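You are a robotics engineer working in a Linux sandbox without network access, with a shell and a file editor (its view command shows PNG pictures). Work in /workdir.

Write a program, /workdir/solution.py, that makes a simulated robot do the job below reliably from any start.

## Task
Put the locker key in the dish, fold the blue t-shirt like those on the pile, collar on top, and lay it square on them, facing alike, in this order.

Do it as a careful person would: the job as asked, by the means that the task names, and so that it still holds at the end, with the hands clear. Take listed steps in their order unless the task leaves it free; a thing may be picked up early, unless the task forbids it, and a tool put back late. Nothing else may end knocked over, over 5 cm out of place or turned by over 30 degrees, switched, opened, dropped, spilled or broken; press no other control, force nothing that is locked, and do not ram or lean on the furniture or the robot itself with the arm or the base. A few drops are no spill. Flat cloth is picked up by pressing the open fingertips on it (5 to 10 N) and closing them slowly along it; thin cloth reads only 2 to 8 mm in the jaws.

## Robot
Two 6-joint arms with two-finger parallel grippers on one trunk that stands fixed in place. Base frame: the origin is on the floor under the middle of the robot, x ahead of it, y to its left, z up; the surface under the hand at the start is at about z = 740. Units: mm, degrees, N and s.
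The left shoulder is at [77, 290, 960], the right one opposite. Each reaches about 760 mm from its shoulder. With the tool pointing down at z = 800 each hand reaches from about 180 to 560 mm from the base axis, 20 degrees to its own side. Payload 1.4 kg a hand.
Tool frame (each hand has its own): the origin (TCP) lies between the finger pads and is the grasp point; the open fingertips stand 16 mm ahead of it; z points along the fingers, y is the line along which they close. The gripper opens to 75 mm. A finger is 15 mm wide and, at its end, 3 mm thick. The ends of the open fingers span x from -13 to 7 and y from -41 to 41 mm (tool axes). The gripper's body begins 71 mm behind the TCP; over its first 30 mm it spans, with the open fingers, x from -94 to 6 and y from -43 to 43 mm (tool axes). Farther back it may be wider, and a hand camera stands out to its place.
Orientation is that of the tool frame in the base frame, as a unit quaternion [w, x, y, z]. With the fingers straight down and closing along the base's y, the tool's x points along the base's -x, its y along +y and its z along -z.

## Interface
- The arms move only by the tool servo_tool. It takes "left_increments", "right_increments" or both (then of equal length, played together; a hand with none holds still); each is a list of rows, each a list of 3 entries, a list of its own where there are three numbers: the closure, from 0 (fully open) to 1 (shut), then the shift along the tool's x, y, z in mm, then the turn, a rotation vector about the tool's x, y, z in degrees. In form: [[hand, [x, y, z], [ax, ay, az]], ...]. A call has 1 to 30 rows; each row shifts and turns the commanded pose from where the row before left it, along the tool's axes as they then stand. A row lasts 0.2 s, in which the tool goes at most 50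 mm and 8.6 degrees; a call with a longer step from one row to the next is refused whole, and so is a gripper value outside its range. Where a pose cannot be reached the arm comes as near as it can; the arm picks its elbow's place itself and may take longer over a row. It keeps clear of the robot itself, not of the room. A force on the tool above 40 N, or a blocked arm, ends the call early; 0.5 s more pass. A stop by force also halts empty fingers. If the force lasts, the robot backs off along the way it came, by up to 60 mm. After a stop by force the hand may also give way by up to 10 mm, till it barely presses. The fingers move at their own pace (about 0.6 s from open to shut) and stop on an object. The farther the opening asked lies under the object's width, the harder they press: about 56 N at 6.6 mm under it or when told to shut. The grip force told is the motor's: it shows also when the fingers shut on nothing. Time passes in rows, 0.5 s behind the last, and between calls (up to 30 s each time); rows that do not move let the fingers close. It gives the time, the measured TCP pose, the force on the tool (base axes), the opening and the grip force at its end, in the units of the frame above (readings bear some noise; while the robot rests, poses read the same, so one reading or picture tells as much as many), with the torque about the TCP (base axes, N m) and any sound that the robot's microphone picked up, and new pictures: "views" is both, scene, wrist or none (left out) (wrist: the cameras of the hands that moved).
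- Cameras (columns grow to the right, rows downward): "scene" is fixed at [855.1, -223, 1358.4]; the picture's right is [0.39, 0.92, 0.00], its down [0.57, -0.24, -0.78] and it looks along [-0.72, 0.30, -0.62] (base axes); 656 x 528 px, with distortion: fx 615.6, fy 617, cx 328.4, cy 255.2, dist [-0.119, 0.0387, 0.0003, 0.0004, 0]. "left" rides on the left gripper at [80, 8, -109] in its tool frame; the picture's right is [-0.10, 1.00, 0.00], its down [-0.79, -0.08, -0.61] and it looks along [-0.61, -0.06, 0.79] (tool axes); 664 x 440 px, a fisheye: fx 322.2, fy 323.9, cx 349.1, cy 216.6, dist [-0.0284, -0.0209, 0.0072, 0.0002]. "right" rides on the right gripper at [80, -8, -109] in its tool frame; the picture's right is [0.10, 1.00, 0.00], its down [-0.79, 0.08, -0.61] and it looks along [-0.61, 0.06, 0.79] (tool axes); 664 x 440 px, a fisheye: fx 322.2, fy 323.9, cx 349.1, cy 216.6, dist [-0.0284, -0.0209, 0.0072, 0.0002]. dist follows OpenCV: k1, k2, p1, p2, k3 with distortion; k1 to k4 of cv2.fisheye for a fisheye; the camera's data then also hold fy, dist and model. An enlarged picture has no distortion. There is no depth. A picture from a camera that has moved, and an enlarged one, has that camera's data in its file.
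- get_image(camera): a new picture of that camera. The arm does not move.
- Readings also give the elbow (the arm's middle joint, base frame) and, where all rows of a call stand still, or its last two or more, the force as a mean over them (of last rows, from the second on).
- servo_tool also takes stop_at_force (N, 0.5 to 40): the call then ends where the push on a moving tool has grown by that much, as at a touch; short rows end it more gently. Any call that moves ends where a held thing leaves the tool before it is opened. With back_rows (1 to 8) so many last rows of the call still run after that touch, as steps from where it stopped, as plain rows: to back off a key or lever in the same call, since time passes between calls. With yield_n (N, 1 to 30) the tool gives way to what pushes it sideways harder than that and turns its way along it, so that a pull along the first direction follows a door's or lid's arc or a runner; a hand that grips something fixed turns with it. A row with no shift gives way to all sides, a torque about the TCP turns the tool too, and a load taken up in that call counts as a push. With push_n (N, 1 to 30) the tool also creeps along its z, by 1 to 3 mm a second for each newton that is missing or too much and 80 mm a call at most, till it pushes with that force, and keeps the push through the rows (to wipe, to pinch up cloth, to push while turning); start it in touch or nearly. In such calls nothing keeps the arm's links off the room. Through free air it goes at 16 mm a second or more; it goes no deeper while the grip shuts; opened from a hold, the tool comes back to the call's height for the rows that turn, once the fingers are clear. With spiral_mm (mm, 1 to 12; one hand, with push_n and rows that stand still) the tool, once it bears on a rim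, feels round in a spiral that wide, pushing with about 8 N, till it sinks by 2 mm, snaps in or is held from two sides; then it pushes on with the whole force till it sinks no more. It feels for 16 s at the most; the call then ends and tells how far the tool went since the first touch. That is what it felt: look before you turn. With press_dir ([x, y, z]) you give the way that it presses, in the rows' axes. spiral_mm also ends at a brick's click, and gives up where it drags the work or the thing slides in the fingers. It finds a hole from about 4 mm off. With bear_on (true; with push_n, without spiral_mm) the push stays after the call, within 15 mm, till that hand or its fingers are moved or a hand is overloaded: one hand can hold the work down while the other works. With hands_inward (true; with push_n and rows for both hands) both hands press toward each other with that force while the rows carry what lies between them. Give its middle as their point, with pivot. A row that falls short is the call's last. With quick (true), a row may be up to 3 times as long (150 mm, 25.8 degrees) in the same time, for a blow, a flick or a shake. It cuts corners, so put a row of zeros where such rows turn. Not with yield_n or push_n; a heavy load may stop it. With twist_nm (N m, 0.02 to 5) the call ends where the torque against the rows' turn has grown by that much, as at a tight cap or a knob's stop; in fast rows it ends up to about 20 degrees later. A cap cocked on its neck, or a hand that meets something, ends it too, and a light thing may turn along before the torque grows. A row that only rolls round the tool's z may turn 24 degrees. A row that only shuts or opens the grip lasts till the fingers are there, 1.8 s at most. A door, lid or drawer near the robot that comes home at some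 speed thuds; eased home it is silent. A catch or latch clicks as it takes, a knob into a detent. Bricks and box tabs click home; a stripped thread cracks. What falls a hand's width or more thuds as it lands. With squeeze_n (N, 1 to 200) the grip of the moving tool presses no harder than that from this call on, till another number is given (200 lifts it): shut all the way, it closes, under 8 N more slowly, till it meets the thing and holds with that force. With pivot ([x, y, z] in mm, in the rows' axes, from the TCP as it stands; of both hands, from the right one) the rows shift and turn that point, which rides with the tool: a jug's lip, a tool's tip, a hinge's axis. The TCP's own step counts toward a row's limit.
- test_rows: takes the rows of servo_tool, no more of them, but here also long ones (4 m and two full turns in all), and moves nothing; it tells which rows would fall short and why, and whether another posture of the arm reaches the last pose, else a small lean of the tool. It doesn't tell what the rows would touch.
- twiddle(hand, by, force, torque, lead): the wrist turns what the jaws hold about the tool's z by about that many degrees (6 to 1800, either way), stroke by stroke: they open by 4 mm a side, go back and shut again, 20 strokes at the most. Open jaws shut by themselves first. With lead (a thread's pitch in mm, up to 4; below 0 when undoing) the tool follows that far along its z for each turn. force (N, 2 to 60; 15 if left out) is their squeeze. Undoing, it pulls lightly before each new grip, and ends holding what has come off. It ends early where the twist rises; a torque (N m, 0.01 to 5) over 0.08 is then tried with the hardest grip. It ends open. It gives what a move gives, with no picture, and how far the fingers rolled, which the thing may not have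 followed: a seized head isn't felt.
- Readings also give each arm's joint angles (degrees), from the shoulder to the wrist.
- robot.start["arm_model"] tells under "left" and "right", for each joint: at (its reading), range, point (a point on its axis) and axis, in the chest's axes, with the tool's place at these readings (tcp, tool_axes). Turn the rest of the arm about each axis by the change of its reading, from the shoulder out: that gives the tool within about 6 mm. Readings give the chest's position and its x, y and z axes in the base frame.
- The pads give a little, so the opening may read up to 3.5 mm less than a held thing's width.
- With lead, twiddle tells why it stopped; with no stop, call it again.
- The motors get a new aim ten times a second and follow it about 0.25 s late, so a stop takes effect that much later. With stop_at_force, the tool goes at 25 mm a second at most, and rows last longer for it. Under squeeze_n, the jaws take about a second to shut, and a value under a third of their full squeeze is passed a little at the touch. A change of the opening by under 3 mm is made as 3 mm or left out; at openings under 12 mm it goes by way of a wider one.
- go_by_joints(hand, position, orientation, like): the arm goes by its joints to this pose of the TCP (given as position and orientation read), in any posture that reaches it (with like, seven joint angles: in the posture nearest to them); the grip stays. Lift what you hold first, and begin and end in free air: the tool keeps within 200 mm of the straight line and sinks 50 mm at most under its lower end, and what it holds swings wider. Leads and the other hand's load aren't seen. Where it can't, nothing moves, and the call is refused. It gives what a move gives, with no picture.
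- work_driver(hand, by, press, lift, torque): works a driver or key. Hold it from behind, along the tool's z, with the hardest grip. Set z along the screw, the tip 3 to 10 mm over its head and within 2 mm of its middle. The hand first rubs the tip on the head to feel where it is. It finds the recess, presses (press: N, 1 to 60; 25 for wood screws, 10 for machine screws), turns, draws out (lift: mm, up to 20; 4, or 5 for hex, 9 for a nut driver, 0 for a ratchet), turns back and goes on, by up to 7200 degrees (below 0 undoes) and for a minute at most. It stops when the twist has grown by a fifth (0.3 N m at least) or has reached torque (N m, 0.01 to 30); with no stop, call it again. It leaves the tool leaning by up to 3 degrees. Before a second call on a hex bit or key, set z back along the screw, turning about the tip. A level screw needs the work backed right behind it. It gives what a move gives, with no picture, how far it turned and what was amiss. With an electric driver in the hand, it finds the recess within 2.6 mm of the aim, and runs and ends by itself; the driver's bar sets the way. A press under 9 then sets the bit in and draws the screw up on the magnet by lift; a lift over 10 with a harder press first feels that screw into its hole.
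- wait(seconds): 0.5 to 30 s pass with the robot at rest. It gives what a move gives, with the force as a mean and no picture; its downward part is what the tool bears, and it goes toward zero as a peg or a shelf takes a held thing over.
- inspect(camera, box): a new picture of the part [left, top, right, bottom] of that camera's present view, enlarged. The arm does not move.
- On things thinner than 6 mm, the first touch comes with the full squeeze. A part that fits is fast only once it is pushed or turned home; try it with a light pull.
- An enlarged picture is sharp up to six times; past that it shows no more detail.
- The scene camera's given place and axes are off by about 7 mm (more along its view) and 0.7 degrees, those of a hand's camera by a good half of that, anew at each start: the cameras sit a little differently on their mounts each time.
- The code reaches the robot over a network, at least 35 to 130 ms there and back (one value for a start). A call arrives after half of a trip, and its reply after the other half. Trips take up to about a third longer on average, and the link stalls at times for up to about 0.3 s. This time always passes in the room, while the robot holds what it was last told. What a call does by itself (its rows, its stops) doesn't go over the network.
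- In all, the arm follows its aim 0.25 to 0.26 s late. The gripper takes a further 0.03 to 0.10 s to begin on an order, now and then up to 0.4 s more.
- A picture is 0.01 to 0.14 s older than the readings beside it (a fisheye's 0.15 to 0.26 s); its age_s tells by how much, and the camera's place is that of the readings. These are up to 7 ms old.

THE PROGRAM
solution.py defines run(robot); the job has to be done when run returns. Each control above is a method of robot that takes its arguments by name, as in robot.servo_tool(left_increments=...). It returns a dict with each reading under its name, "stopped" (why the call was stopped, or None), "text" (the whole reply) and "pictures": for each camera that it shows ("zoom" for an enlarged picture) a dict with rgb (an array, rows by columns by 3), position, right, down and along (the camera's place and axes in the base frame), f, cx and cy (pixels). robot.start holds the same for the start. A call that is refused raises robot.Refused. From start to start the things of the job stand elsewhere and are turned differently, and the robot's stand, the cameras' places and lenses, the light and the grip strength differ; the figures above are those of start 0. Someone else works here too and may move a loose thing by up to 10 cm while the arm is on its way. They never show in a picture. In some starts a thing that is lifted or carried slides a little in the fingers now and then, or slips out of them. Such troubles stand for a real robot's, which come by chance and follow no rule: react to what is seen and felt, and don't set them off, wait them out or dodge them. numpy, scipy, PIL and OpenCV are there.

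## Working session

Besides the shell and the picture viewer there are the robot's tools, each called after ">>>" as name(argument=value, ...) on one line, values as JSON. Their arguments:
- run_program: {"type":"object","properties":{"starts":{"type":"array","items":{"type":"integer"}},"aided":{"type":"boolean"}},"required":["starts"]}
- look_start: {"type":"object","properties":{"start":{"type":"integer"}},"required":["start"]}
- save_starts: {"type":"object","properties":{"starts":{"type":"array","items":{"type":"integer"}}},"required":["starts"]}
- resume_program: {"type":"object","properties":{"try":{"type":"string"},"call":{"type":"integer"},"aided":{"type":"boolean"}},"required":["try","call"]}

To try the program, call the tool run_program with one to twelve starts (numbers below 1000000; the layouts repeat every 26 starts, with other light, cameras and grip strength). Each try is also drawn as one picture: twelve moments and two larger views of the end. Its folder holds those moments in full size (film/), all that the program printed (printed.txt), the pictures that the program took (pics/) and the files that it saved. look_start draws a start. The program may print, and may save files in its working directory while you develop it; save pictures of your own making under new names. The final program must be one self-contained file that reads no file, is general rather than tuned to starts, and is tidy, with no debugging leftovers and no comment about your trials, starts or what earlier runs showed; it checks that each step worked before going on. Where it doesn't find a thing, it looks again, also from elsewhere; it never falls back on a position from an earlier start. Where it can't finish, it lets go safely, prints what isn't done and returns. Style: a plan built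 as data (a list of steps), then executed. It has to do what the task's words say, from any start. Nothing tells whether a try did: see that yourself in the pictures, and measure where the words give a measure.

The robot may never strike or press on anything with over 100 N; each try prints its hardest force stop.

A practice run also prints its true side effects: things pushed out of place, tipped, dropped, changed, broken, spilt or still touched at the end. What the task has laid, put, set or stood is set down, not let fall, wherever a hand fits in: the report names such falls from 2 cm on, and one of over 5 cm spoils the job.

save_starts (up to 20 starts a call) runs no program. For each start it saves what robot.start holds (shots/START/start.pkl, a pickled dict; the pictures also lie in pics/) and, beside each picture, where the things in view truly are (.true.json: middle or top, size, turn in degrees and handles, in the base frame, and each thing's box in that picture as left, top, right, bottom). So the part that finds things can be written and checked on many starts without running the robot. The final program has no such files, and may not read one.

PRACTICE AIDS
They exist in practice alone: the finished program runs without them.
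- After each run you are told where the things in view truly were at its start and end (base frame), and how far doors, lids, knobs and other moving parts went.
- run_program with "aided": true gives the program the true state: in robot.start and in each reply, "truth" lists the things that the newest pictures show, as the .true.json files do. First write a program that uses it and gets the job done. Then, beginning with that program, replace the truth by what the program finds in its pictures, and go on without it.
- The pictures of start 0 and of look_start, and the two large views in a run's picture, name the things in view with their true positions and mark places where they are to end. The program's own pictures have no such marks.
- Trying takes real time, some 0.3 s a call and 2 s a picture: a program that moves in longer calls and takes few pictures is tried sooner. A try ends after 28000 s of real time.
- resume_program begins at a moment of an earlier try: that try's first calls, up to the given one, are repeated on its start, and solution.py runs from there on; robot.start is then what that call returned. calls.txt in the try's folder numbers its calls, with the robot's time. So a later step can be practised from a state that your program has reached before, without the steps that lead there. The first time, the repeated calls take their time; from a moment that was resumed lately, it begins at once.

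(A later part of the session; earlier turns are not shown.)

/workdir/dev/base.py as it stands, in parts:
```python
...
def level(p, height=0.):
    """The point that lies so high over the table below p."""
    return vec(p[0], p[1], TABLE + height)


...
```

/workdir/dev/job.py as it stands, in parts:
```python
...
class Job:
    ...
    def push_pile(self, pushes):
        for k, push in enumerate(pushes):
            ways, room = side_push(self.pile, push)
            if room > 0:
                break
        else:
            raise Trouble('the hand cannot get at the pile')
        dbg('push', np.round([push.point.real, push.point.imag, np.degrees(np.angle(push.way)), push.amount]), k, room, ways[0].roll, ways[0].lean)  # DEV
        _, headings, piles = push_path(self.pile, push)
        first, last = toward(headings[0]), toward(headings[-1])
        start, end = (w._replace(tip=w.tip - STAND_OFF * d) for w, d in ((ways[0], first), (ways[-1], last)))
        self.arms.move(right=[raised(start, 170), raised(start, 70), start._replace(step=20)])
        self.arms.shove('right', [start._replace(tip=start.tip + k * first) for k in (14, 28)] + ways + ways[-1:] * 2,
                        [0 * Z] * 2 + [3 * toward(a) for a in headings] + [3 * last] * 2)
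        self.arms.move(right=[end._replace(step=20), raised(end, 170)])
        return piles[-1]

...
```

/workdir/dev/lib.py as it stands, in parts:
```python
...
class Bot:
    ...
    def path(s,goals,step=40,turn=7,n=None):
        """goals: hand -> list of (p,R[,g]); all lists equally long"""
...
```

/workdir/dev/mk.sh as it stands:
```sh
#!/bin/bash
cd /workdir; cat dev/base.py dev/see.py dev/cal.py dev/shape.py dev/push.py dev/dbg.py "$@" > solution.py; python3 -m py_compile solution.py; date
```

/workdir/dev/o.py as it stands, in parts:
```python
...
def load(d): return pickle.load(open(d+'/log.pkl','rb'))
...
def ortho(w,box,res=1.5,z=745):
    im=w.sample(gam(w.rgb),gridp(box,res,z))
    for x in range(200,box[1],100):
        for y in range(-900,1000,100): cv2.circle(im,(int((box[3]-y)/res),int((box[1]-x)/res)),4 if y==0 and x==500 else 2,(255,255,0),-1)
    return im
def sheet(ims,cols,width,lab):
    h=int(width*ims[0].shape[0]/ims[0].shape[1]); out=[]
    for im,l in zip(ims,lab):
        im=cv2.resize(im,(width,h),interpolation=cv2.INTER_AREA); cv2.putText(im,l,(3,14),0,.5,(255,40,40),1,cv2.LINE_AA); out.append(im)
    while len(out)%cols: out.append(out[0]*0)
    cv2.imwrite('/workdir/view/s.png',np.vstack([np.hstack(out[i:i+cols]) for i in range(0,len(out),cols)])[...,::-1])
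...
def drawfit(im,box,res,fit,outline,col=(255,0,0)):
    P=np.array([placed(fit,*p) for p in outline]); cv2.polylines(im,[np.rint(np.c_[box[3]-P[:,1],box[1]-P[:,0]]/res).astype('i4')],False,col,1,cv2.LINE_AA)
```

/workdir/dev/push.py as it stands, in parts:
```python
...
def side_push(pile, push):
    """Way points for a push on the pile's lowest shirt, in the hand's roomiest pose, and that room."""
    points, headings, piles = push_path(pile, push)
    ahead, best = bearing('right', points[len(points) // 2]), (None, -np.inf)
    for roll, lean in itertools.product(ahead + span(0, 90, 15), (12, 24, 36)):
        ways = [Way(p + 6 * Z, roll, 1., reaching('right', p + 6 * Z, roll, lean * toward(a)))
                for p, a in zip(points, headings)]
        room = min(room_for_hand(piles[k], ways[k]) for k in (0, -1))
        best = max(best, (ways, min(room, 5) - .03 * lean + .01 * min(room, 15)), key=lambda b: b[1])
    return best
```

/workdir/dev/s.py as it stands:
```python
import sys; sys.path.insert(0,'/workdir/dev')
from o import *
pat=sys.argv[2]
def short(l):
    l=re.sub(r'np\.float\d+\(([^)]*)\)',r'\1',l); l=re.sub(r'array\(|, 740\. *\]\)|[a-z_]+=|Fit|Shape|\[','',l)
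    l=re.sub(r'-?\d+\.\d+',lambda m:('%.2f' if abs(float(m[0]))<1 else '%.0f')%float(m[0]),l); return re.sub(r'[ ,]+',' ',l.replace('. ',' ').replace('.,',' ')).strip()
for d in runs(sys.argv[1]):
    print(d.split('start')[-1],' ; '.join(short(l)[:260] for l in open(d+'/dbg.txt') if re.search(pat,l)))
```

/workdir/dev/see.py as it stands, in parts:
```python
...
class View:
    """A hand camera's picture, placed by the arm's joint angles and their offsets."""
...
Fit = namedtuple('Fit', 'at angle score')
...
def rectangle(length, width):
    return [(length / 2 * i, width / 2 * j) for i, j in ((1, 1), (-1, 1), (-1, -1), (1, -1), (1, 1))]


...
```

```bash
cd /workdir; sed -i 's/            if room > 0:/            if room > -5:/' dev/job.py; sed -i 's/(12, 24, 36))/(14, 27, 40))/' dev/push.py; dev/mk.sh dev/job.py dev/e9.py; time python3 dev/fake.py 0 "0,240,(560,-480,0)" "52,340,(640,-580,-10)" "104,190,(470,-580,5)" "156,190,(640,-380,5)" "208,190,(470,-380,15)"
```

```text
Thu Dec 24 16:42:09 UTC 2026
== 0 240 (560, -480, 0) 260.4
== fetch_pile push [-122.    0.   90.  183.]
== fetch_pile push [ 108.    0. -120.   93.]
== fetch_pile push [   0.    0. -105.   37.]
== pile_back push [-172.  -98.    0.  102.] 2 -1.5486999847754581 59.16384173996005 [ 18.9 -35.3   0. ]
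== pile_back push [-128.  132.  -90.   47.] 0 -1.7892742856707207 27.31163746189055 [  0.7 -35.7   0. ]
== 52 340 (640, -580, -10) 257.2
== fetch_pile push [-122.    0.  135.  230.]
== fetch_pile push [ 108.    0. -135.   74.]
== pile_back push [-172.   49.  -20.  150.] 1 -1.197903961919502 32.60537363945429 [  6.4 -39.5   0. ]
== pile_back push [-172.  -98.    0.  102.] 0 -4.264721034739926 -129.59058654173697 [ 24.2 -31.9   0. ]
== pile_back push [-172.  -98.   20.   26.] 0 -0.021092643381298 -101.84536238441584 [39.7  4.6  0. ]
== 104 190 (470, -580, 5) 263.6
== fetch_pile push [-122.    0.  105.  230.]
== fetch_pile push [-122.    0.  120.   59.]
== pile_back push [-172.  -49.  -20.   84.] 1 -4.166281322960323 55.75736110423931 [  5.8 -39.6   0. ]
== pile_back push [-64. 132. -90.  69.] 0 -3.52367362589143 70.45360763720706 [ -4.1 -24.    0. ]
== pile_back push [   0.  132. -110.   84.] 0 -0.6241312195668388 15.537541733108576 [ -1.7 -37.8   0. ]
== 156 190 (640, -380, 5) 259.2
== fetch_pile push [-122.    0.  120.   93.]
== fetch_pile push [ 108.    0. -120.  183.]
== fetch_pile push [-122.    0.   75.   59.]
== pile_back push [ 128. -132.   90.   38.] 0 0.756147959084397 -57.816672015824764 [35.4 18.6  0. ]
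== pile_back push [-172.  -98.    0.  102.] 1 -4.911643234445237 72.20613528836637 [ 29.3 -27.2   0. ]
the pile does not come where it should
== 208 190 (470, -380, 15) 315.4
== fetch_pile push [108.   0. -90. 146.]
== fetch_pile push [-122.    0.  105.  183.]
== pile_back push [-172.  -98.  -20.   47.] 2 -4.874668442775542 63.0233964794314 [  7.3 -39.3   0. ]
== pile_back push [  64. -132.   90.   47.] 0 0.8512054750269056 -54.88249749503641 [33.  27.3  0. ]
== pile_back push [-128.  132. -110.   32.] 3 -4.738794469201591 70.84866776920423 [ -9.4 -18.9   0. ]
== pile_back push [-128. -132.  110.   32.] 0 -4.514374302625678 -90.30561475585237 [-3.2 20.8  0. ]
== pile_back push [-128.  132. -110.   47.] 0 -4.501587493559543 82.18107431075727 [-13.3 -19.8   0. ]
== pile_back push [ -64. -132.   70.   15.] 0 -1.7171250823637956 -74.3183505541712 [23.3 29.3  0. ]
== pile_back push [ -64.  132. -110.   12.] 0 -3.084342070197062 31.399169327350148 [ -6.7 -39.4   0. ]
== pile_back push [-128. -132.   70.   12.] 0 -2.8899304876689746 -79.78556268568614 [17.8 29.3  0. ]
== pile_back TROUBLE the pile does not come where it should
real	0m12.759s
user	0m12.177s
sys	0m0.689s
```

>>> run_program(starts=[3,26,59,89,117,146,174,204,232,238,275,294], aided=true)

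```text
start 3: the program ran to its end; ended at 228 s after 65 calls; force stops 1, the hardest at 40 N; side effects: crew pile was pushed out of place; picture: runs/020_start3/film.png
truly, at the start (base frame, mm): locker key middle [339.0, -194.0, 748.0], turned 101.0 degrees; dish top [479.0, 390.0, 744.0], turned -88.0 degrees; blue t-shirt middle [467.0, 16.0, 755.0], its own corners (two of the hem, then the upper outer ends) [[648.0, 304.0, 742.0], [287.0, 276.0, 742.0], [372.0, 12.0, 741.0], [561.0, 31.0, 741.0]], the middle of its top edge [453.0, -71.0, 772.0], 39% lying open; dish middle [479.0, 390.0, 752.0], turned -88.0 degrees
truly, at the end (base frame, mm): locker key middle [478.0, 476.0, 752.0], turned 173.0 degrees; dish top [480.0, 478.0, 744.0], turned -91.0 degrees; blue t-shirt middle [471.0, -291.0, 789.0], its own corners (two of the hem, then the upper outer ends) [[351.0, -234.0, 743.0], [378.0, -204.0, 760.0], [604.0, -436.0, 780.0], [454.0, -337.0, 780.0]], the middle of its top edge [543.0, -502.0, 781.0], 28% lying open; folded blue t-shirt middle [499.0, -386.0, 769.0], turned -155.0 degrees; folded blue t-shirt middle [493.0, -405.0, 749.0], turned -153.0 degrees
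the arm stopped: stopped in row 5 (right hand): the force on the tool passed its limit at 40 N (the readings are from after the stop); the commanded pose is now the measured one

start 26: the program ran to its end; ended at 325 s after 95 calls; force stops 0; side effects: none; picture: runs/020_start26/film.png
truly, at the start (base frame, mm): locker key middle [303.0, -184.0, 748.0], turned 86.0 degrees; dish top [340.0, 257.0, 744.0], turned -86.0 degrees; blue t-shirt middle [467.0, -84.0, 755.0], its own corners (two of the hem, then the upper outer ends) [[648.0, 204.0, 742.0], [287.0, 176.0, 742.0], [372.0, -88.0, 741.0], [561.0, -69.0, 741.0]], the middle of its top edge [453.0, -171.0, 772.0], 39% lying open; dish middle [340.0, 257.0, 752.0], turned -86.0 degrees
truly, at the end (base frame, mm): locker key middle [333.0, 485.0, 752.0], turned 141.0 degrees; dish top [336.0, 481.0, 744.0], turned -87.0 degrees; blue t-shirt middle [444.0, -584.0, 796.0], its own corners (two of the hem, then the upper outer ends) [[496.0, -603.0, 781.0], [556.0, -566.0, 784.0], [454.0, -483.0, 794.0], [487.0, -586.0, 780.0]], the middle of its top edge [598.0, -522.0, 781.0], 20% lying open
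the pile does not come where it should

start 59: the program ran to its end; ended at 238 s after 69 calls; force stops 1, the hardest at 40 N; side effects: crew pile was pushed out of place; picture: runs/020_start59/film.png
truly, at the start (base frame, mm): locker key middle [302.0, -99.0, 748.0], turned 104.0 degrees; dish top [357.0, 350.0, 744.0], turned -92.0 degrees; blue t-shirt middle [467.0, 16.0, 755.0], its own corners (two of the hem, then the upper outer ends) [[648.0, 304.0, 742.0], [287.0, 276.0, 742.0], [372.0, 12.0, 741.0], [561.0, 31.0, 741.0]], the middle of its top edge [453.0, -71.0, 772.0], 39% lying open; dish middle [357.0, 350.0, 752.0], turned -92.0 degrees
truly, at the end (base frame, mm): locker key middle [361.0, 484.0, 752.0], turned 175.0 degrees; dish top [356.0, 482.0, 744.0], turned -92.0 degrees; blue t-shirt middle [481.0, -327.0, 793.0], its own corners (two of the hem, then the upper outer ends) [[457.0, -424.0, 781.0], [489.0, -465.0, 787.0], [568.0, -375.0, 789.0], [444.0, -387.0, 781.0]], the middle of its top edge [558.0, -487.0, 781.0], 27% lying open; folded blue t-shirt middle [511.0, -375.0, 769.0], turned -151.0 degrees; folded blue t-shirt middle [507.0, -389.0, 749.0], turned -146.0 degrees
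the arm stopped: stopped in row 5 (right hand): the force on the tool passed its limit at 40 N (the readings are from after the stop); the commanded pose is now the measured one

start 89: the program ran to its end; ended at 355 s after 100 calls; force stops 0; side effects: none; picture: runs/020_start89/film.png
truly, at the start (base frame, mm): locker key middle [320.0, -144.0, 748.0], turned 106.0 degrees; dish top [393.0, 340.0, 744.0], turned -109.0 degrees; blue t-shirt middle [467.0, -34.0, 755.0], its own corners (two of the hem, then the upper outer ends) [[648.0, 254.0, 742.0], [287.0, 226.0, 742.0], [372.0, -38.0, 741.0], [561.0, -19.0, 741.0]], the middle of its top edge [453.0, -121.0, 772.0], 39% lying open; dish middle [393.0, 340.0, 752.0], turned -109.0 degrees; folded blue t-shirt middle [543.0, -500.0, 769.0], turned -80.0 degrees; folded blue t-shirt middle [559.0, -497.0, 749.0], turned -82.0 degrees
truly, at the end (base frame, mm): locker key middle [384.0, 479.0, 752.0], turned 170.0 degrees; dish top [389.0, 486.0, 744.0], turned -111.0 degrees; blue t-shirt middle [509.0, -499.0, 796.0], its own corners (two of the hem, then the upper outer ends) [[592.0, -512.0, 785.0], [618.0, -507.0, 785.0], [594.0, -444.0, 787.0], [545.0, -543.0, 780.0]], the middle of its top edge [675.0, -433.0, 784.0], 22% lying open
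the pile does not come where it should

start 117: the program ran to its end; ended at 182 s after 58 calls; force stops 0; side effects: crew pile was pushed out of place; picture: runs/020_start117/film.png
truly, at the start (base frame, mm): locker key middle [300.0, -273.0, 748.0], turned 57.0 degrees; dish top [384.0, 335.0, 744.0], turned -73.0 degrees; blue t-shirt middle [467.0, -34.0, 755.0], its own corners (two of the hem, then the upper outer ends) [[648.0, 254.0, 742.0], [287.0, 226.0, 742.0], [372.0, -38.0, 741.0], [561.0, -19.0, 741.0]], the middle of its top edge [453.0, -121.0, 772.0], 39% lying open; dish middle [384.0, 335.0, 752.0], turned -73.0 degrees
truly, at the end (base frame, mm): locker key middle [384.0, 487.0, 752.0], turned 138.0 degrees; dish top [384.0, 478.0, 744.0], turned -74.0 degrees; blue t-shirt middle [487.0, 96.0, 751.0], its own corners (two of the hem, then the upper outer ends) [[640.0, 319.0, 742.0], [573.0, -142.0, 742.0], [522.0, -147.0, 748.0], [629.0, 331.0, 762.0]], the middle of its top edge [632.0, 57.0, 742.0], 45% lying open; folded blue t-shirt middle [490.0, -368.0, 769.0], turned -153.0 degrees; folded blue t-shirt middle [483.0, -382.0, 749.0], turned -155.0 degrees
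the arm stopped: out of reach

start 146: the program ran to its end; ended at 27 s after 8 calls; force stops 1, the hardest at 40 N; side effects: none; picture: runs/020_start146/film.png
truly, at the start (base frame, mm): locker key middle [367.0, -302.0, 748.0], turned 67.0 degrees; dish top [380.0, 266.0, 744.0], turned -117.0 degrees; blue t-shirt middle [467.0, -84.0, 755.0], its own corners (two of the hem, then the upper outer ends) [[648.0, 204.0, 742.0], [287.0, 176.0, 742.0], [372.0, -88.0, 741.0], [561.0, -69.0, 741.0]], the middle of its top edge [453.0, -171.0, 772.0], 39% lying open; dish middle [380.0, 266.0, 752.0], turned -117.0 degrees; folded blue t-shirt middle [476.0, -539.0, 769.0], turned -88.0 degrees; folded blue t-shirt middle [494.0, -545.0, 749.0], turned -91.0 degrees
truly, at the end (base frame, mm): locker key middle [286.0, -116.0, 748.0], turned 84.0 degrees; dish top [380.0, 266.0, 744.0], turned -117.0 degrees; blue t-shirt middle [467.0, -84.0, 755.0], its own corners (two of the hem, then the upper outer ends) [[648.0, 204.0, 742.0], [287.0, 176.0, 742.0], [372.0, -88.0, 741.0], [561.0, -69.0, 741.0]], the middle of its top edge [453.0, -171.0, 772.0], 39% lying open; dish middle [380.0, 266.0, 752.0], turned -117.0 degrees
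the arm stopped: stopped in row 1 (right hand): the force on the tool passed its limit at 40 N (the readings are from after the stop); the commanded pose is now the measured one

start 174: the program ran to its end; ended at 259 s after 77 calls; force stops 1, the hardest at 40 N; side effects: crew pile was pushed out of place; picture: runs/020_start174/film.png
truly, at the start (base frame, mm): locker key middle [302.0, -183.0, 748.0], turned 50.0 degrees; dish top [321.0, 424.0, 744.0], turned -95.0 degrees; blue t-shirt middle [467.0, 16.0, 755.0], its own corners (two of the hem, then the upper outer ends) [[648.0, 304.0, 742.0], [287.0, 276.0, 742.0], [372.0, 12.0, 741.0], [561.0, 31.0, 741.0]], the middle of its top edge [453.0, -71.0, 772.0], 39% lying open; dish middle [321.0, 424.0, 752.0], turned -95.0 degrees; folded blue t-shirt middle [555.0, -393.0, 769.0], turned -90.0 degrees; folded blue t-shirt middle [573.0, -401.0, 749.0], turned -92.0 degrees
truly, at the end (base frame, mm): locker key middle [316.0, 476.0, 752.0], turned 163.0 degrees; dish top [316.0, 476.0, 744.0], turned -96.0 degrees; blue t-shirt middle [526.0, -304.0, 789.0], its own corners (two of the hem, then the upper outer ends) [[410.0, -400.0, 769.0], [390.0, -181.0, 742.0], [608.0, -251.0, 785.0], [629.0, -444.0, 781.0]], the middle of its top edge [676.0, -432.0, 781.0], 26% lying open; folded blue t-shirt middle [606.0, -336.0, 769.0], turned -117.0 degrees; folded blue t-shirt middle [613.0, -335.0, 749.0], turned -115.0 degrees
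the arm stopped: stopped in row 5 (right hand): the force on the tool passed its limit at 40 N (the readings are from after the stop); the commanded pose is now the measured one

start 204: the program ran to its end; ended at 302 s after 88 calls; force stops 0; side effects: none; picture: runs/020_start204/film.png
truly, at the start (base frame, mm): locker key middle [291.0, -192.0, 748.0], turned 66.0 degrees; dish top [380.0, 447.0, 744.0], turned -77.0 degrees; blue t-shirt middle [467.0, 16.0, 755.0], its own corners (two of the hem, then the upper outer ends) [[648.0, 304.0, 742.0], [287.0, 276.0, 742.0], [372.0, 12.0, 741.0], [561.0, 31.0, 741.0]], the middle of its top edge [453.0, -71.0, 772.0], 39% lying open; dish middle [380.0, 447.0, 752.0], turned -77.0 degrees; folded blue t-shirt middle [472.0, -413.0, 769.0], turned -95.0 degrees
truly, at the end (base frame, mm): locker key middle [385.0, 455.0, 752.0], turned 160.0 degrees; dish top [381.0, 453.0, 744.0], turned -78.0 degrees; blue t-shirt middle [442.0, -397.0, 795.0], its own corners (two of the hem, then the upper outer ends) [[540.0, -445.0, 781.0], [604.0, -429.0, 781.0], [499.0, -351.0, 807.0], [443.0, -462.0, 780.0]], the middle of its top edge [617.0, -328.0, 782.0], 24% lying open

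start 232: the program ran to its end; ended at 172 s after 58 calls; force stops 0; side effects: crew pile was pushed out of place; picture: runs/020_start232/film.png
truly, at the start (base frame, mm): locker key middle [328.0, -306.0, 748.0], turned 100.0 degrees; dish top [479.0, 326.0, 744.0], turned -75.0 degrees; blue t-shirt middle [467.0, -84.0, 755.0], its own corners (two of the hem, then the upper outer ends) [[648.0, 204.0, 742.0], [287.0, 176.0, 742.0], [372.0, -88.0, 741.0], [561.0, -69.0, 741.0]], the middle of its top edge [453.0, -171.0, 772.0], 39% lying open; dish middle [479.0, 326.0, 752.0], turned -75.0 degrees; folded blue t-shirt middle [542.0, -533.0, 769.0], turned -82.0 degrees; folded blue t-shirt middle [558.0, -530.0, 749.0], turned -85.0 degrees
truly, at the end (base frame, mm): locker key middle [487.0, 480.0, 752.0], turned -133.0 degrees; dish top [483.0, 482.0, 744.0], turned -75.0 degrees; blue t-shirt middle [508.0, 109.0, 751.0], its own corners (two of the hem, then the upper outer ends) [[640.0, 341.0, 744.0], [584.0, -119.0, 741.0], [563.0, -156.0, 756.0], [626.0, 343.0, 767.0]], the middle of its top edge [652.0, 90.0, 742.0], 44% lying open; folded blue t-shirt middle [522.0, -395.0, 769.0], turned -147.0 degrees; folded blue t-shirt middle [515.0, -410.0, 749.0], turned -148.0 degrees
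the arm stopped: stopped in row 8 (left hand): the arm was blocked (arm near the other arm); the commanded pose is now the measured one

start 238: the program ran to its end; ended at 284 s after 84 calls; force stops 0; side effects: crew pile was pushed out of place; picture: runs/020_start238/film.png
truly, at the start (base frame, mm): locker key middle [389.0, -299.0, 748.0], turned 89.0 degrees; dish top [459.0, 266.0, 744.0], turned -112.0 degrees; blue t-shirt middle [517.0, -84.0, 755.0], its own corners (two of the hem, then the upper outer ends) [[698.0, 204.0, 742.0], [337.0, 176.0, 742.0], [422.0, -88.0, 741.0], [611.0, -69.0, 741.0]], the middle of its top edge [503.0, -171.0, 772.0], 39% lying open; dish middle [459.0, 266.0, 752.0], turned -112.0 degrees
truly, at the end (base frame, mm): locker key middle [458.0, 480.0, 752.0], turned 137.0 degrees; dish top [456.0, 475.0, 744.0], turned -115.0 degrees; blue t-shirt middle [476.0, -364.0, 795.0], its own corners (two of the hem, then the upper outer ends) [[435.0, -345.0, 781.0], [541.0, -294.0, 796.0], [568.0, -386.0, 788.0], [496.0, -442.0, 780.0]], the middle of its top edge [647.0, -474.0, 781.0], 26% lying open
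the pile is not in sight

start 275: the program ran to its end; ended at 281 s after 81 calls; force stops 1, the hardest at 40 N; side effects: crew pile was pushed out of place; crew tee is still touched; picture: runs/020_start275/film.png
truly, at the start (base frame, mm): locker key middle [269.0, -183.0, 748.0], turned 41.0 degrees; dish top [319.0, 377.0, 744.0], turned -122.0 degrees; blue t-shirt middle [417.0, 16.0, 755.0], its own corners (two of the hem, then the upper outer ends) [[598.0, 304.0, 742.0], [237.0, 276.0, 742.0], [322.0, 12.0, 741.0], [511.0, 31.0, 741.0]], the middle of its top edge [403.0, -71.0, 772.0], 39% lying open; dish middle [319.0, 377.0, 752.0], turned -122.0 degrees; folded blue t-shirt middle [488.0, -429.0, 769.0], turned -73.0 degrees; folded blue t-shirt middle [503.0, -432.0, 749.0], turned -75.0 degrees
truly, at the end (base frame, mm): locker key middle [313.0, 471.0, 752.0], turned 157.0 degrees; dish top [310.0, 475.0, 744.0], turned -123.0 degrees; blue t-shirt middle [483.0, -353.0, 796.0], its own corners (two of the hem, then the upper outer ends) [[306.0, -318.0, 777.0], [444.0, -213.0, 780.0], [597.0, -407.0, 803.0], [473.0, -447.0, 780.0]], the middle of its top edge [591.0, -535.0, 781.0], 29% lying open; folded blue t-shirt middle [506.0, -377.0, 769.0], turned -154.0 degrees; folded blue t-shirt middle [493.0, -395.0, 749.0], turned -151.0 degrees
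the arm stopped: stopped in row 4 (right hand): the force on the tool passed its limit at 40 N (the readings are from after the stop); the commanded pose is now the measured one

start 294: the program ran to its end; ended at 283 s after 84 calls; force stops 0; side effects: none; picture: runs/020_start294/film.png
truly, at the start (base frame, mm): locker key middle [373.0, -114.0, 748.0], turned 94.0 degrees; dish top [476.0, 399.0, 744.0], turned -116.0 degrees; blue t-shirt middle [517.0, 16.0, 755.0], its own corners (two of the hem, then the upper outer ends) [[698.0, 304.0, 742.0], [337.0, 276.0, 742.0], [422.0, 12.0, 741.0], [611.0, 31.0, 741.0]], the middle of its top edge [503.0, -71.0, 772.0], 39% lying open; folded blue t-shirt middle [537.0, -429.0, 769.0], turned -88.0 degrees; folded blue t-shirt middle [555.0, -435.0, 749.0], turned -91.0 degrees; dish middle [476.0, 399.0, 752.0], turned -116.0 degrees
truly, at the end (base frame, mm): locker key middle [469.0, 405.0, 752.0], turned 162.0 degrees; dish top [472.0, 408.0, 744.0], turned -114.0 degrees; blue t-shirt middle [494.0, -415.0, 792.0], its own corners (two of the hem, then the upper outer ends) [[431.0, -569.0, 746.0], [370.0, -312.0, 741.0], [617.0, -367.0, 784.0], [623.0, -494.0, 783.0]], the middle of its top edge [705.0, -415.0, 781.0], 28% lying open
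```

```bash
cd /workdir; python3 dev/s.py 020 '^(flat|half|laid|choice|TROUBLE|UNREACH)'; python3 dev/o.py 020 4 420 200,950,-300,520 flat:r
```

```text
3 flat (597 122 2 160) {'left': 232 'right': 223} ; choice (92 0) (92 0)] ; half (470 157 -5 62) (644 98 -9 0.44) -19 111 206 173 ; choice (-19 14) (-19 34)] ; laid ( 482 -344 740 ]) -69 379 264 -22 38 -52) ; TROUBLE the arm stopped: stopped in row 5 (right hand): the force on the tool passed its limit at 40 N (the readings are from after the stop); the commanded pose is now the measured one
26 flat (610 139 7 159) {'left': 243 'right': 220} ; choice (97 0) (97 0)] ; half (465 105 -10 168) (644 76 -8 0.62) -9 121 182 171 ; choice (-9 14) (-9 30)] ; laid ( 480 -363 740 ]) -59 321 274 -0.57 7 5) ; TROUBLE the pile does not come where it should
59 flat (634 137 7 172) {'left': 251 'right': 221} ; choice (97 0) (97 4)] ; half (479 109 -10 170) (652 74 -10 0.64) -11 122 184 166 ; choice (-11 14) (-11 30)] ; laid ( 481 -354 740 ]) -62 329 274 -10 20 -0.47) ; TROUBLE the arm stopped: stopped in row 5 (right hand): the force on the tool passed its limit at 40 N (the readings are from after the stop); the commanded pose is now the measured one
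89 flat (600 110 -0.14 167) {'left': 236 'right': 196} ; choice (90 0) (90 0)] ; half (458 98 -6 165) (630 72 -8 0.69) -9 127 171 164 ; choice (-9 14) (-9 26)] ; laid ( 498 -362 740 ]) -60 310 273 -9 28 11) ; TROUBLE the pile does not come where it should
117 flat (626 144 6 156) {'left': 240 'right': 239} ; choice (96 0) (96 0)] ; half (477 111 -9 171) (648 116 -9 0.27) 2 154 167 161 ; choice (2 25) (2 38)] ; TROUBLE the arm stopped: out of reach
146 TROUBLE the arm stopped: stopped in row 1 (right hand): the force on the tool passed its limit at 40 N (the readings are from after the stop); the commanded pose is now the measured one
174 flat (597 134 5 160) {'left': 242 'right': 230} ; choice (95 0) (95 0)] ; half (480 115 -8 165) (652 126 -18 0.35) 4 159 159 162 ; choice (-8 25) (4 40)] ; laid ( 485 -323 740 ]) -61 394 268 -26 48 -18) ; TROUBLE the arm stopped: stopped in row 5 (right hand): the force on the tool passed its limit at 40 N (the readings are from after the stop); the commanded pose is now the measured one
204 flat (614 124 10 179) {'left': 260 'right': 193} ; choice (100 0) (100 0)] ; half (469 106 -10 171) (660 74 -12 0.65) -10 116 185 184 ; choice (-10 25) (-10 32)] ; laid ( 483 -352 740 ]) -59 320 271 -6 17 4) ; laid ( 466 -404 740 ]) -7 358 260 2 29 -24)
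232 flat (625 125 0.48 170) {'left': 245 'right': 227} ; choice (90 0) (90 0)] ; half (467 110 -7 170) (640 124 -5 0.25) 5 153 152 164 ; choice (-7 36) (5 36)] ; TROUBLE the arm stopped: stopped in row 8 (left hand): the arm was blocked (arm near the other arm); the commanded pose is now the measured one
238 flat (622 134 3 168) {'left': 244 'right': 221} ; choice (93 0) (93 0)] ; half (470 105 -7 179) (646 84 -15 0.46) -7 133 154 168 ; choice (-7 25) (-7 28)] ; laid ( 490 -355 740 ]) -67 333 287 -10 30 8) ; TROUBLE the pile is not in sight
275 flat (620 123 7 175) {'left': 265 'right': 185} ; choice (97 0) (97 0)] ; half (465 93 -10 170) (642 62 -6 0.65) -10 124 178 170 ; choice (-10 14) (-10 28)] ; laid ( 477 -369 740 ]) -61 385 271 -6 24 13) ; TROUBLE the arm stopped: stopped in row 4 (right hand): the force on the tool passed its limit at 40 N (the readings are from after the stop); the commanded pose is now the measured one
294 flat (634 120 3 176) {'left': 254 'right': 224} ; choice (93 0) (93 0)] ; half (463 106 -10 171) (634 76 -12 0.69) -10 117 163 164 ; choice (-10 14) (-10 26)] ; laid ( 476 -326 740 ]) -64 370 274 -24 34 -34) ; laid ( 517 -420 740 ]) -5 380 257 -16 16 3)
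missing /workdir/runs/020_start146 flat:r
```

View /workdir/view/s.png

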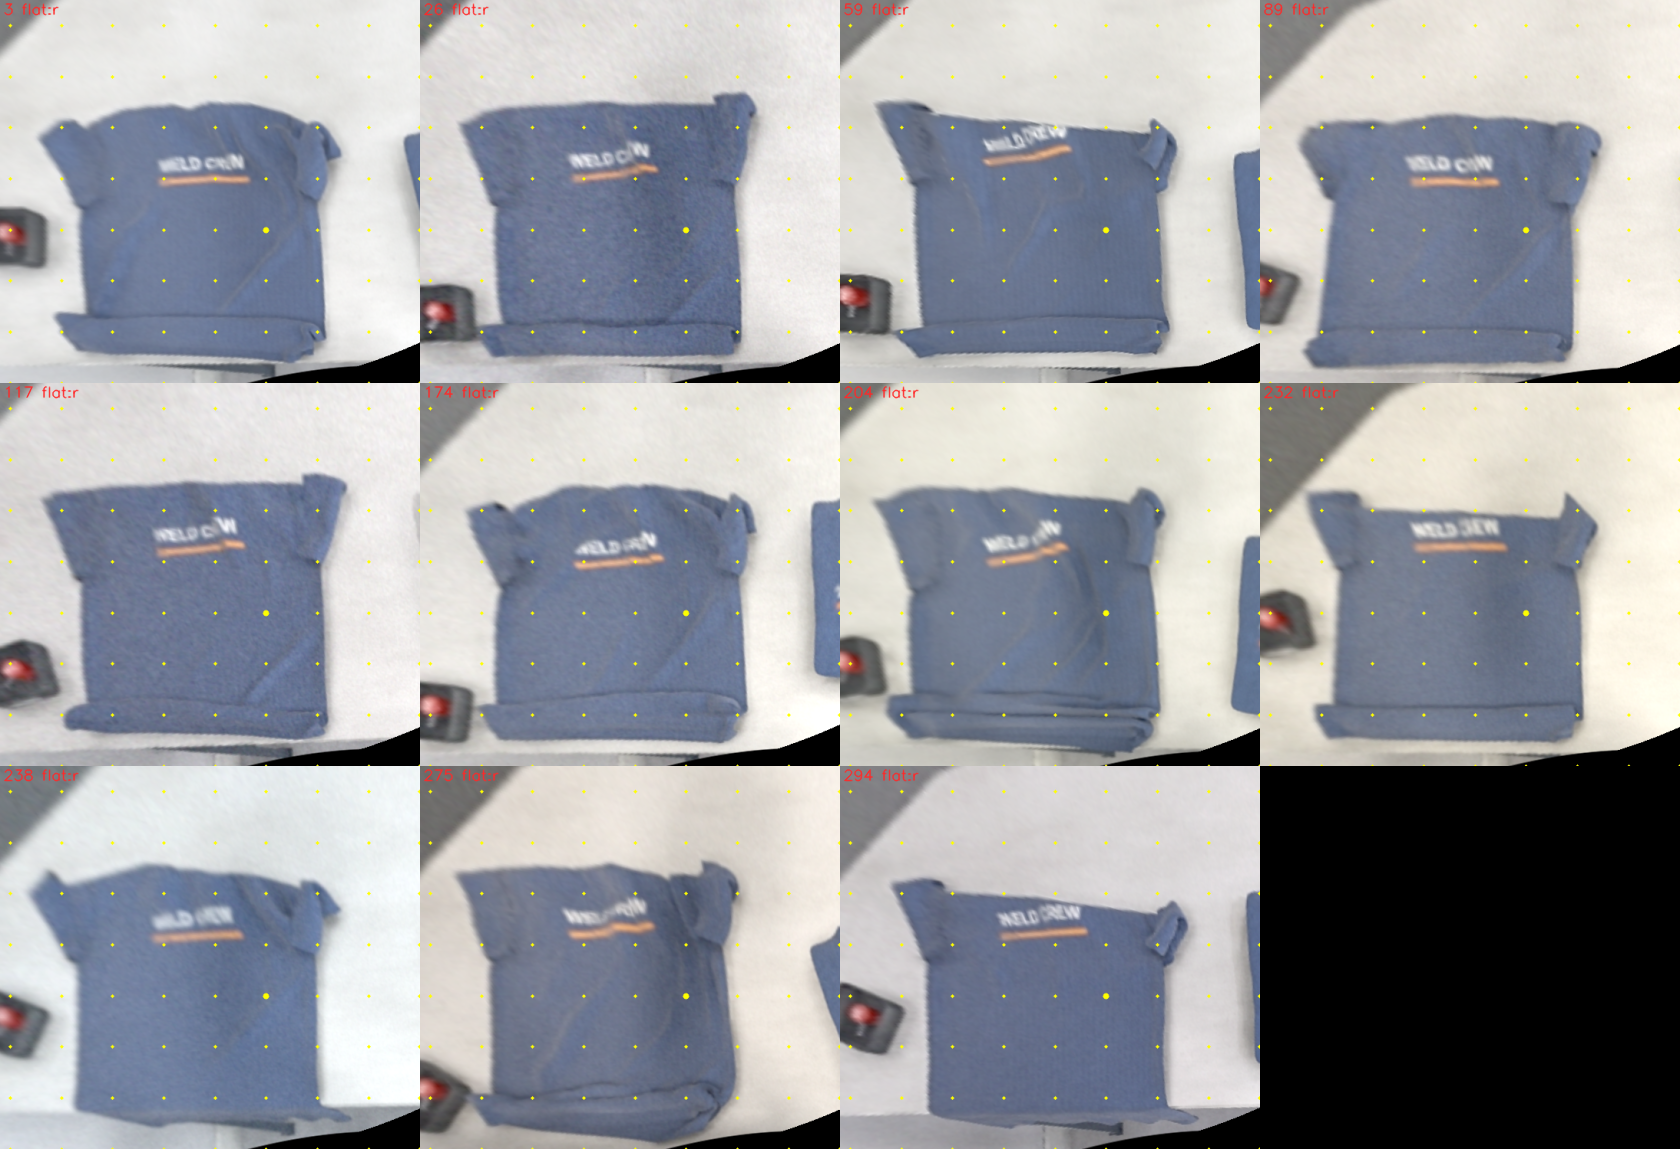

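```bash
cd /workdir; python3 - <<'E'
import sys; sys.path.insert(0,'dev')
from o import *
log=load('runs/020_start89')
print([t for t in log[0]['truth'] if 'fold' in t['name']])
import json
for n in range(26):
    for f in glob.glob(f'shots/{n}/pics/*.true.json'):
        j=json.load(open(f)); j=j if isinstance(j,list) else j.get('things',j)
        s=[(t.get('centre'),t.get('size'),t.get('yaw')) for t in j if 'folded' in t['name']]
        if s: print(n,s); break
E
python3 dev/o.py 020 4 420 250,760,-260,460 'half :r'; tail -n 5 runs/020_start146/dbg.txt | cut -c1-330
```

```text
[{'name': 'folded blue t-shirt', 'centre': [543.0, -500.0, 769.0], 'size': [286.0, 372.0, 20.0], 'yaw': -80.0, 'tilt': 0, 'foot_top_z': [760.0, 779.0]}, {'name': 'folded blue t-shirt', 'centre': [559.0, -497.0, 749.0], 'size': [286.0, 372.0, 20.0], 'yaw': -82.0, 'tilt': 0, 'foot_top_z': [736.0, 762.0]}]
1 [([557.0, -435.0, 769.0], [286.0, 372.0, 20.0], -92.0), ([574.0, -445.0, 749.0], [286.0, 372.0, 20.0], -94.0)]
2 [([475.0, -369.0, 769.0], [286.0, 372.0, 20.0], -88.0), ([493.0, -374.0, 749.0], [286.0, 372.0, 20.0], -90.0)]
4 [([548.0, -534.0, 769.0], [286.0, 372.0, 20.0], -84.0), ([564.0, -535.0, 749.0], [286.0, 372.0, 20.0], -87.0)]
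5 [([537.0, -522.0, 769.0], [286.0, 372.0, 20.0], -89.0), ([555.0, -529.0, 749.0], [286.0, 372.0, 20.0], -92.0)]
6 [([624.0, -412.0, 769.0], [286.0, 372.0, 20.0], -84.0), ([640.0, -413.0, 749.0], [286.0, 372.0, 20.0], -87.0)]
7 [([491.0, -405.0, 769.0], [286.0, 372.0, 20.0], -86.0)]
14 [([495.0, -542.0, 769.0], [286.0, 372.0, 20.0], -101.0), ([509.0, -550.0, 749.0], [286.0, 372.0, 20.0], -104.0)]
16 [([476.0, -539.0, 769.0], [286.0, 372.0, 20.0], -88.0), ([494.0, -545.0, 749.0], [286.0, 372.0, 20.0], -91.0)]
18 [([555.0, -393.0, 769.0], [286.0, 372.0, 20.0], -90.0), ([573.0, -401.0, 749.0], [286.0, 372.0, 20.0], -92.0)]
22 [([472.0, -413.0, 769.0], [286.0, 372.0, 20.0], -95.0), ([488.0, -428.0, 749.0], [286.0, 372.0, 20.0], -97.0)]
24 [([542.0, -533.0, 769.0], [286.0, 372.0, 20.0], -82.0), ([558.0, -530.0, 749.0], [286.0, 372.0, 20.0], -85.0)]
25 [([523.0, -555.0, 769.0], [286.0, 372.0, 20.0], -93.0)]
missing /workdir/runs/020_start146 half :r
#5 t=22.2 (1s)  | l [ 301  429 1254] e[3 0 3] F[1 1 0] g74.9 | r [ 360 -308  759] e[4 1 5] F[-1  0  2] g59.5  
#6 t=23.2 (1s)  | l [ 301  429 1254] e[3 0 3] F[0 1 2] g74.9 | r [ 358 -308  757] e[3 0 4] F[0 0 2] g31.7  
#7 t=26.5 (4s)  | l [ 301  429 1254] e[3 0 3] F[0 1 1] g74.9 | r [ 276 -115  759] e[ 1  4 11] F[-1  0 10] g31.7  
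#8 t=27.3 (1s)  | l [ 301  429 1254] e[3 0 3] F[0 0 0] g74.9 | r [ 278 -116  759] e[ 3  3 11] F[0 0 2] g46.7 stopped in row 1 (right hand): the force on the tool passed its limit at 40 N (the readings are from after the stop); the commanded pose is now the measured one ['stops so far: 1, the hardest at 40 N', 'stopped in row 1 (
TROUBLE the arm stopped: stopped in row 1 (right hand): the force on the tool passed its limit at 40 N (the readings are from after the stop); the commanded pose is now the measured one
```

View /workdir/view/s.png

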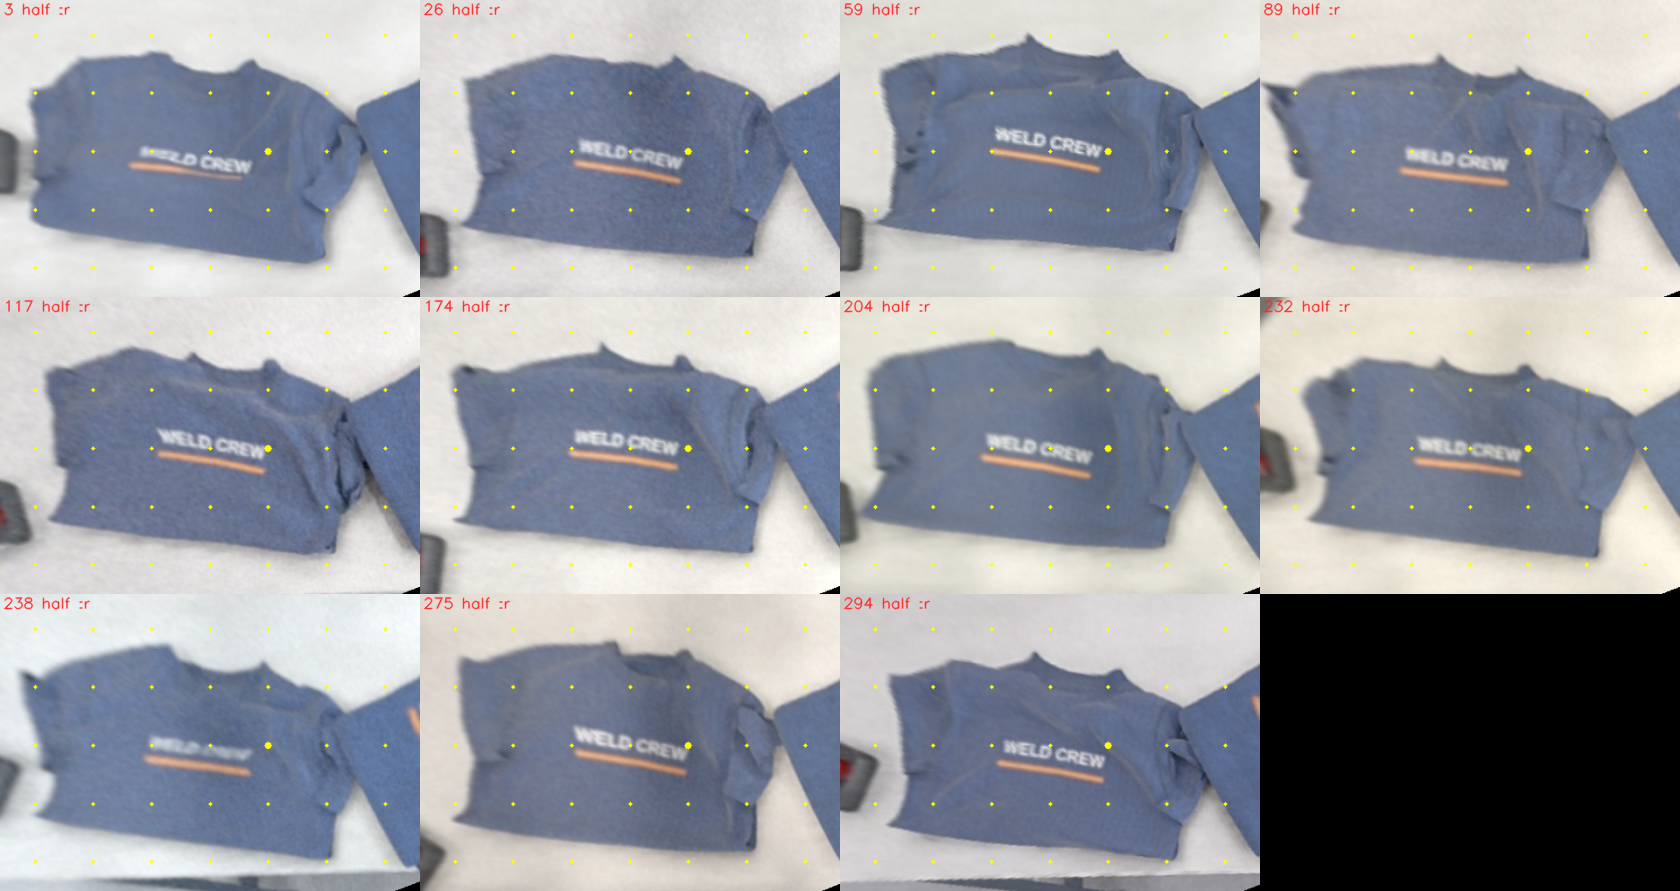

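```bash
cd /workdir; python3 - <<'E'
import sys; sys.path.insert(0,'dev')
from o import *
ims=[];lab=[]
for n in (89,174,232):
    d=f'runs/020_start{n}'; log=load(d); off=log[-1]['offsets']['right']
    T=[t for t in log[0]['truth'] if 'fold' in t['name']]
    r=[r for r in log[1:4] if 'right' in r.get('pictures',{})][1]
    c=T[0]['centre']; box=(c[0]-240,c[0]+240,c[1]-200,c[1]+200)
    im=ortho(View(r,'right',off),box,.8,777)
    for t,col in zip(T,((255,0,0),(0,255,0))):
        drawfit(im,box,.8,Fit(level(t['centre']),t['yaw']+90,1),rectangle(372,286),col)
    drawfit(im,box,.8,Fit(level(c),T[0]['yaw']+90,1),rectangle(345,265),(255,255,0))
    ims.append(im);lab.append(str(n))
sheet(ims,3,500,lab)
E
python3 dev/s.py 020_89+174+232 '^survey' | cut -c1-90
```

```text
89 survey 226 ( 514 -497 740 ]) 10 340 256 0.82 4 8) {'left': -0.20 -0.50 -0.10 2 -1 1]) '
174 survey 228 ( 538 -395 740 ]) -0.14 341 268 0.84 1 1) {'left': 0 0.10 -0.20 3 1 1]) 'ri
232 survey 224 ( 517 -538 740 ]) 8 344 264 0.47 3 5) {'left': -0.20 0.10 0.40 3 -0.90 4]) Traceback (most recent call last):
  File "<stdin>", line 9, in <module>
  File "/workdir/dev/o.py", line 20, in ortho
    for x in range(200,box[1],100):
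             ~~~~~^^^^^^^^^^^^^^^^
TypeError: 'float' object cannot be interpreted as an integer
```

View /workdir/view/s.png

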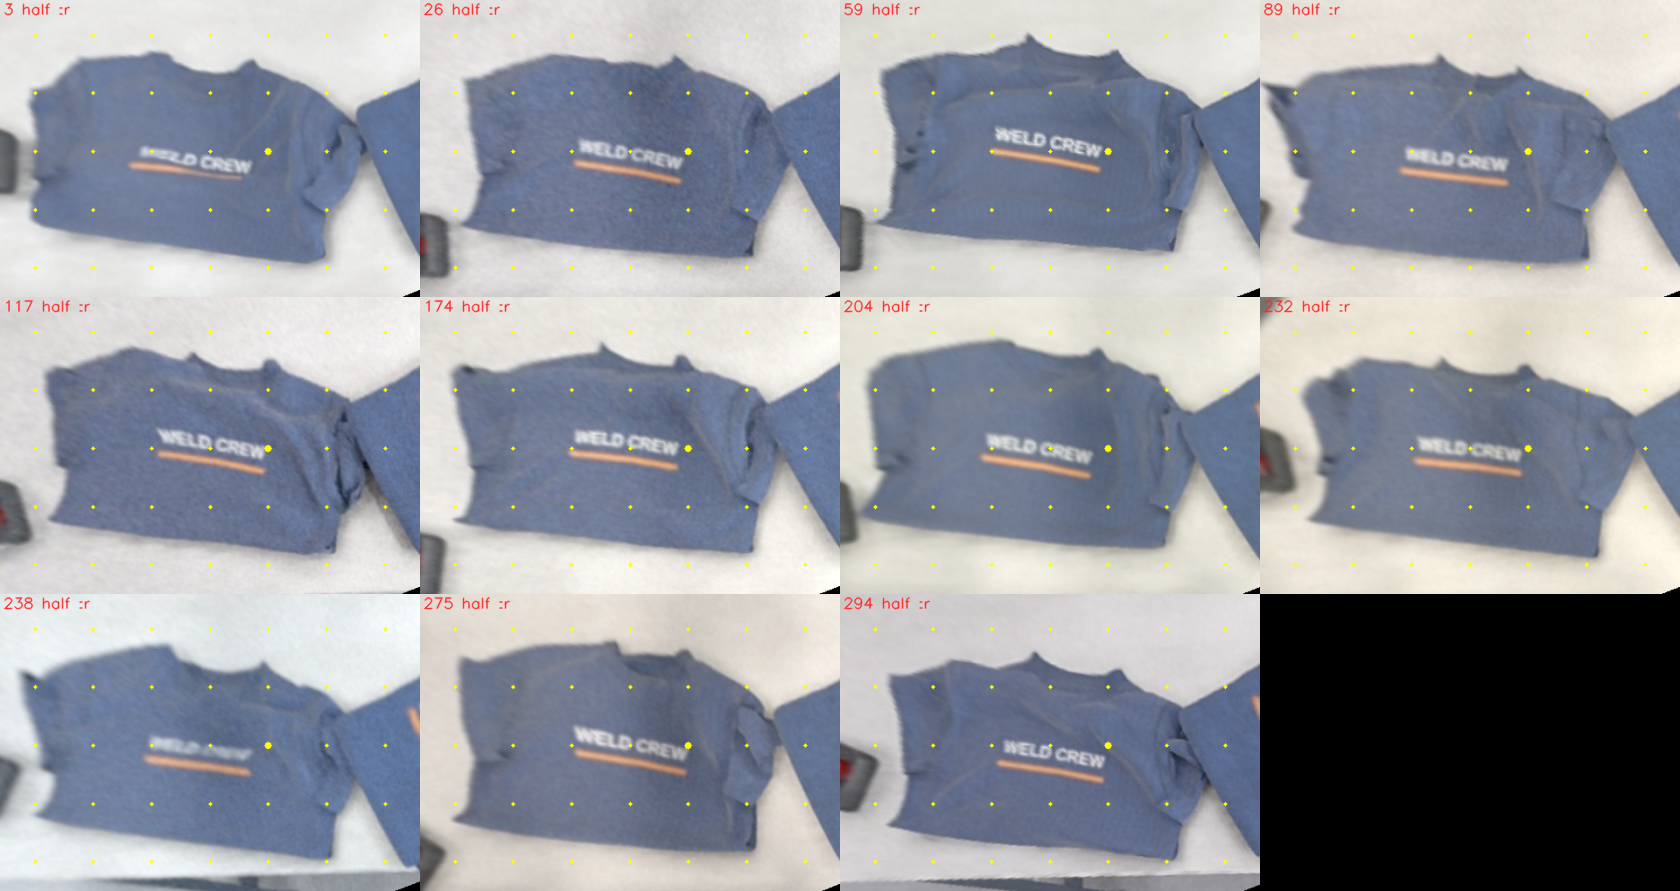

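```bash
cd /workdir; python3 - <<'E'
import sys; sys.path.insert(0,'dev')
from o import *
ims=[];lab=[]
for n in (89,174,232):
    d=f'runs/020_start{n}'; log=load(d); off=log[-1]['offsets']['right']
    T=[t for t in log[0]['truth'] if 'fold' in t['name']]
    r=[r for r in log[1:4] if 'right' in r.get('pictures',{})][1]
    c=[int(v) for v in T[0]['centre']]; box=(c[0]-240,c[0]+240,c[1]-200,c[1]+200)
    im=ortho(View(r,'right',off),box,.8,777)
    for t,col in zip(T,((255,0,0),(0,255,0))):
        drawfit(im,box,.8,Fit(level(t['centre']),t['yaw']+90,1),rectangle(372,286),col)
    drawfit(im,box,.8,Fit(level(c),T[0]['yaw']+90,1),rectangle(345,265),(255,255,0))
    ims.append(im);lab.append(str(n))
sheet(ims,3,500,lab)
E
```

```text
(no output)
```

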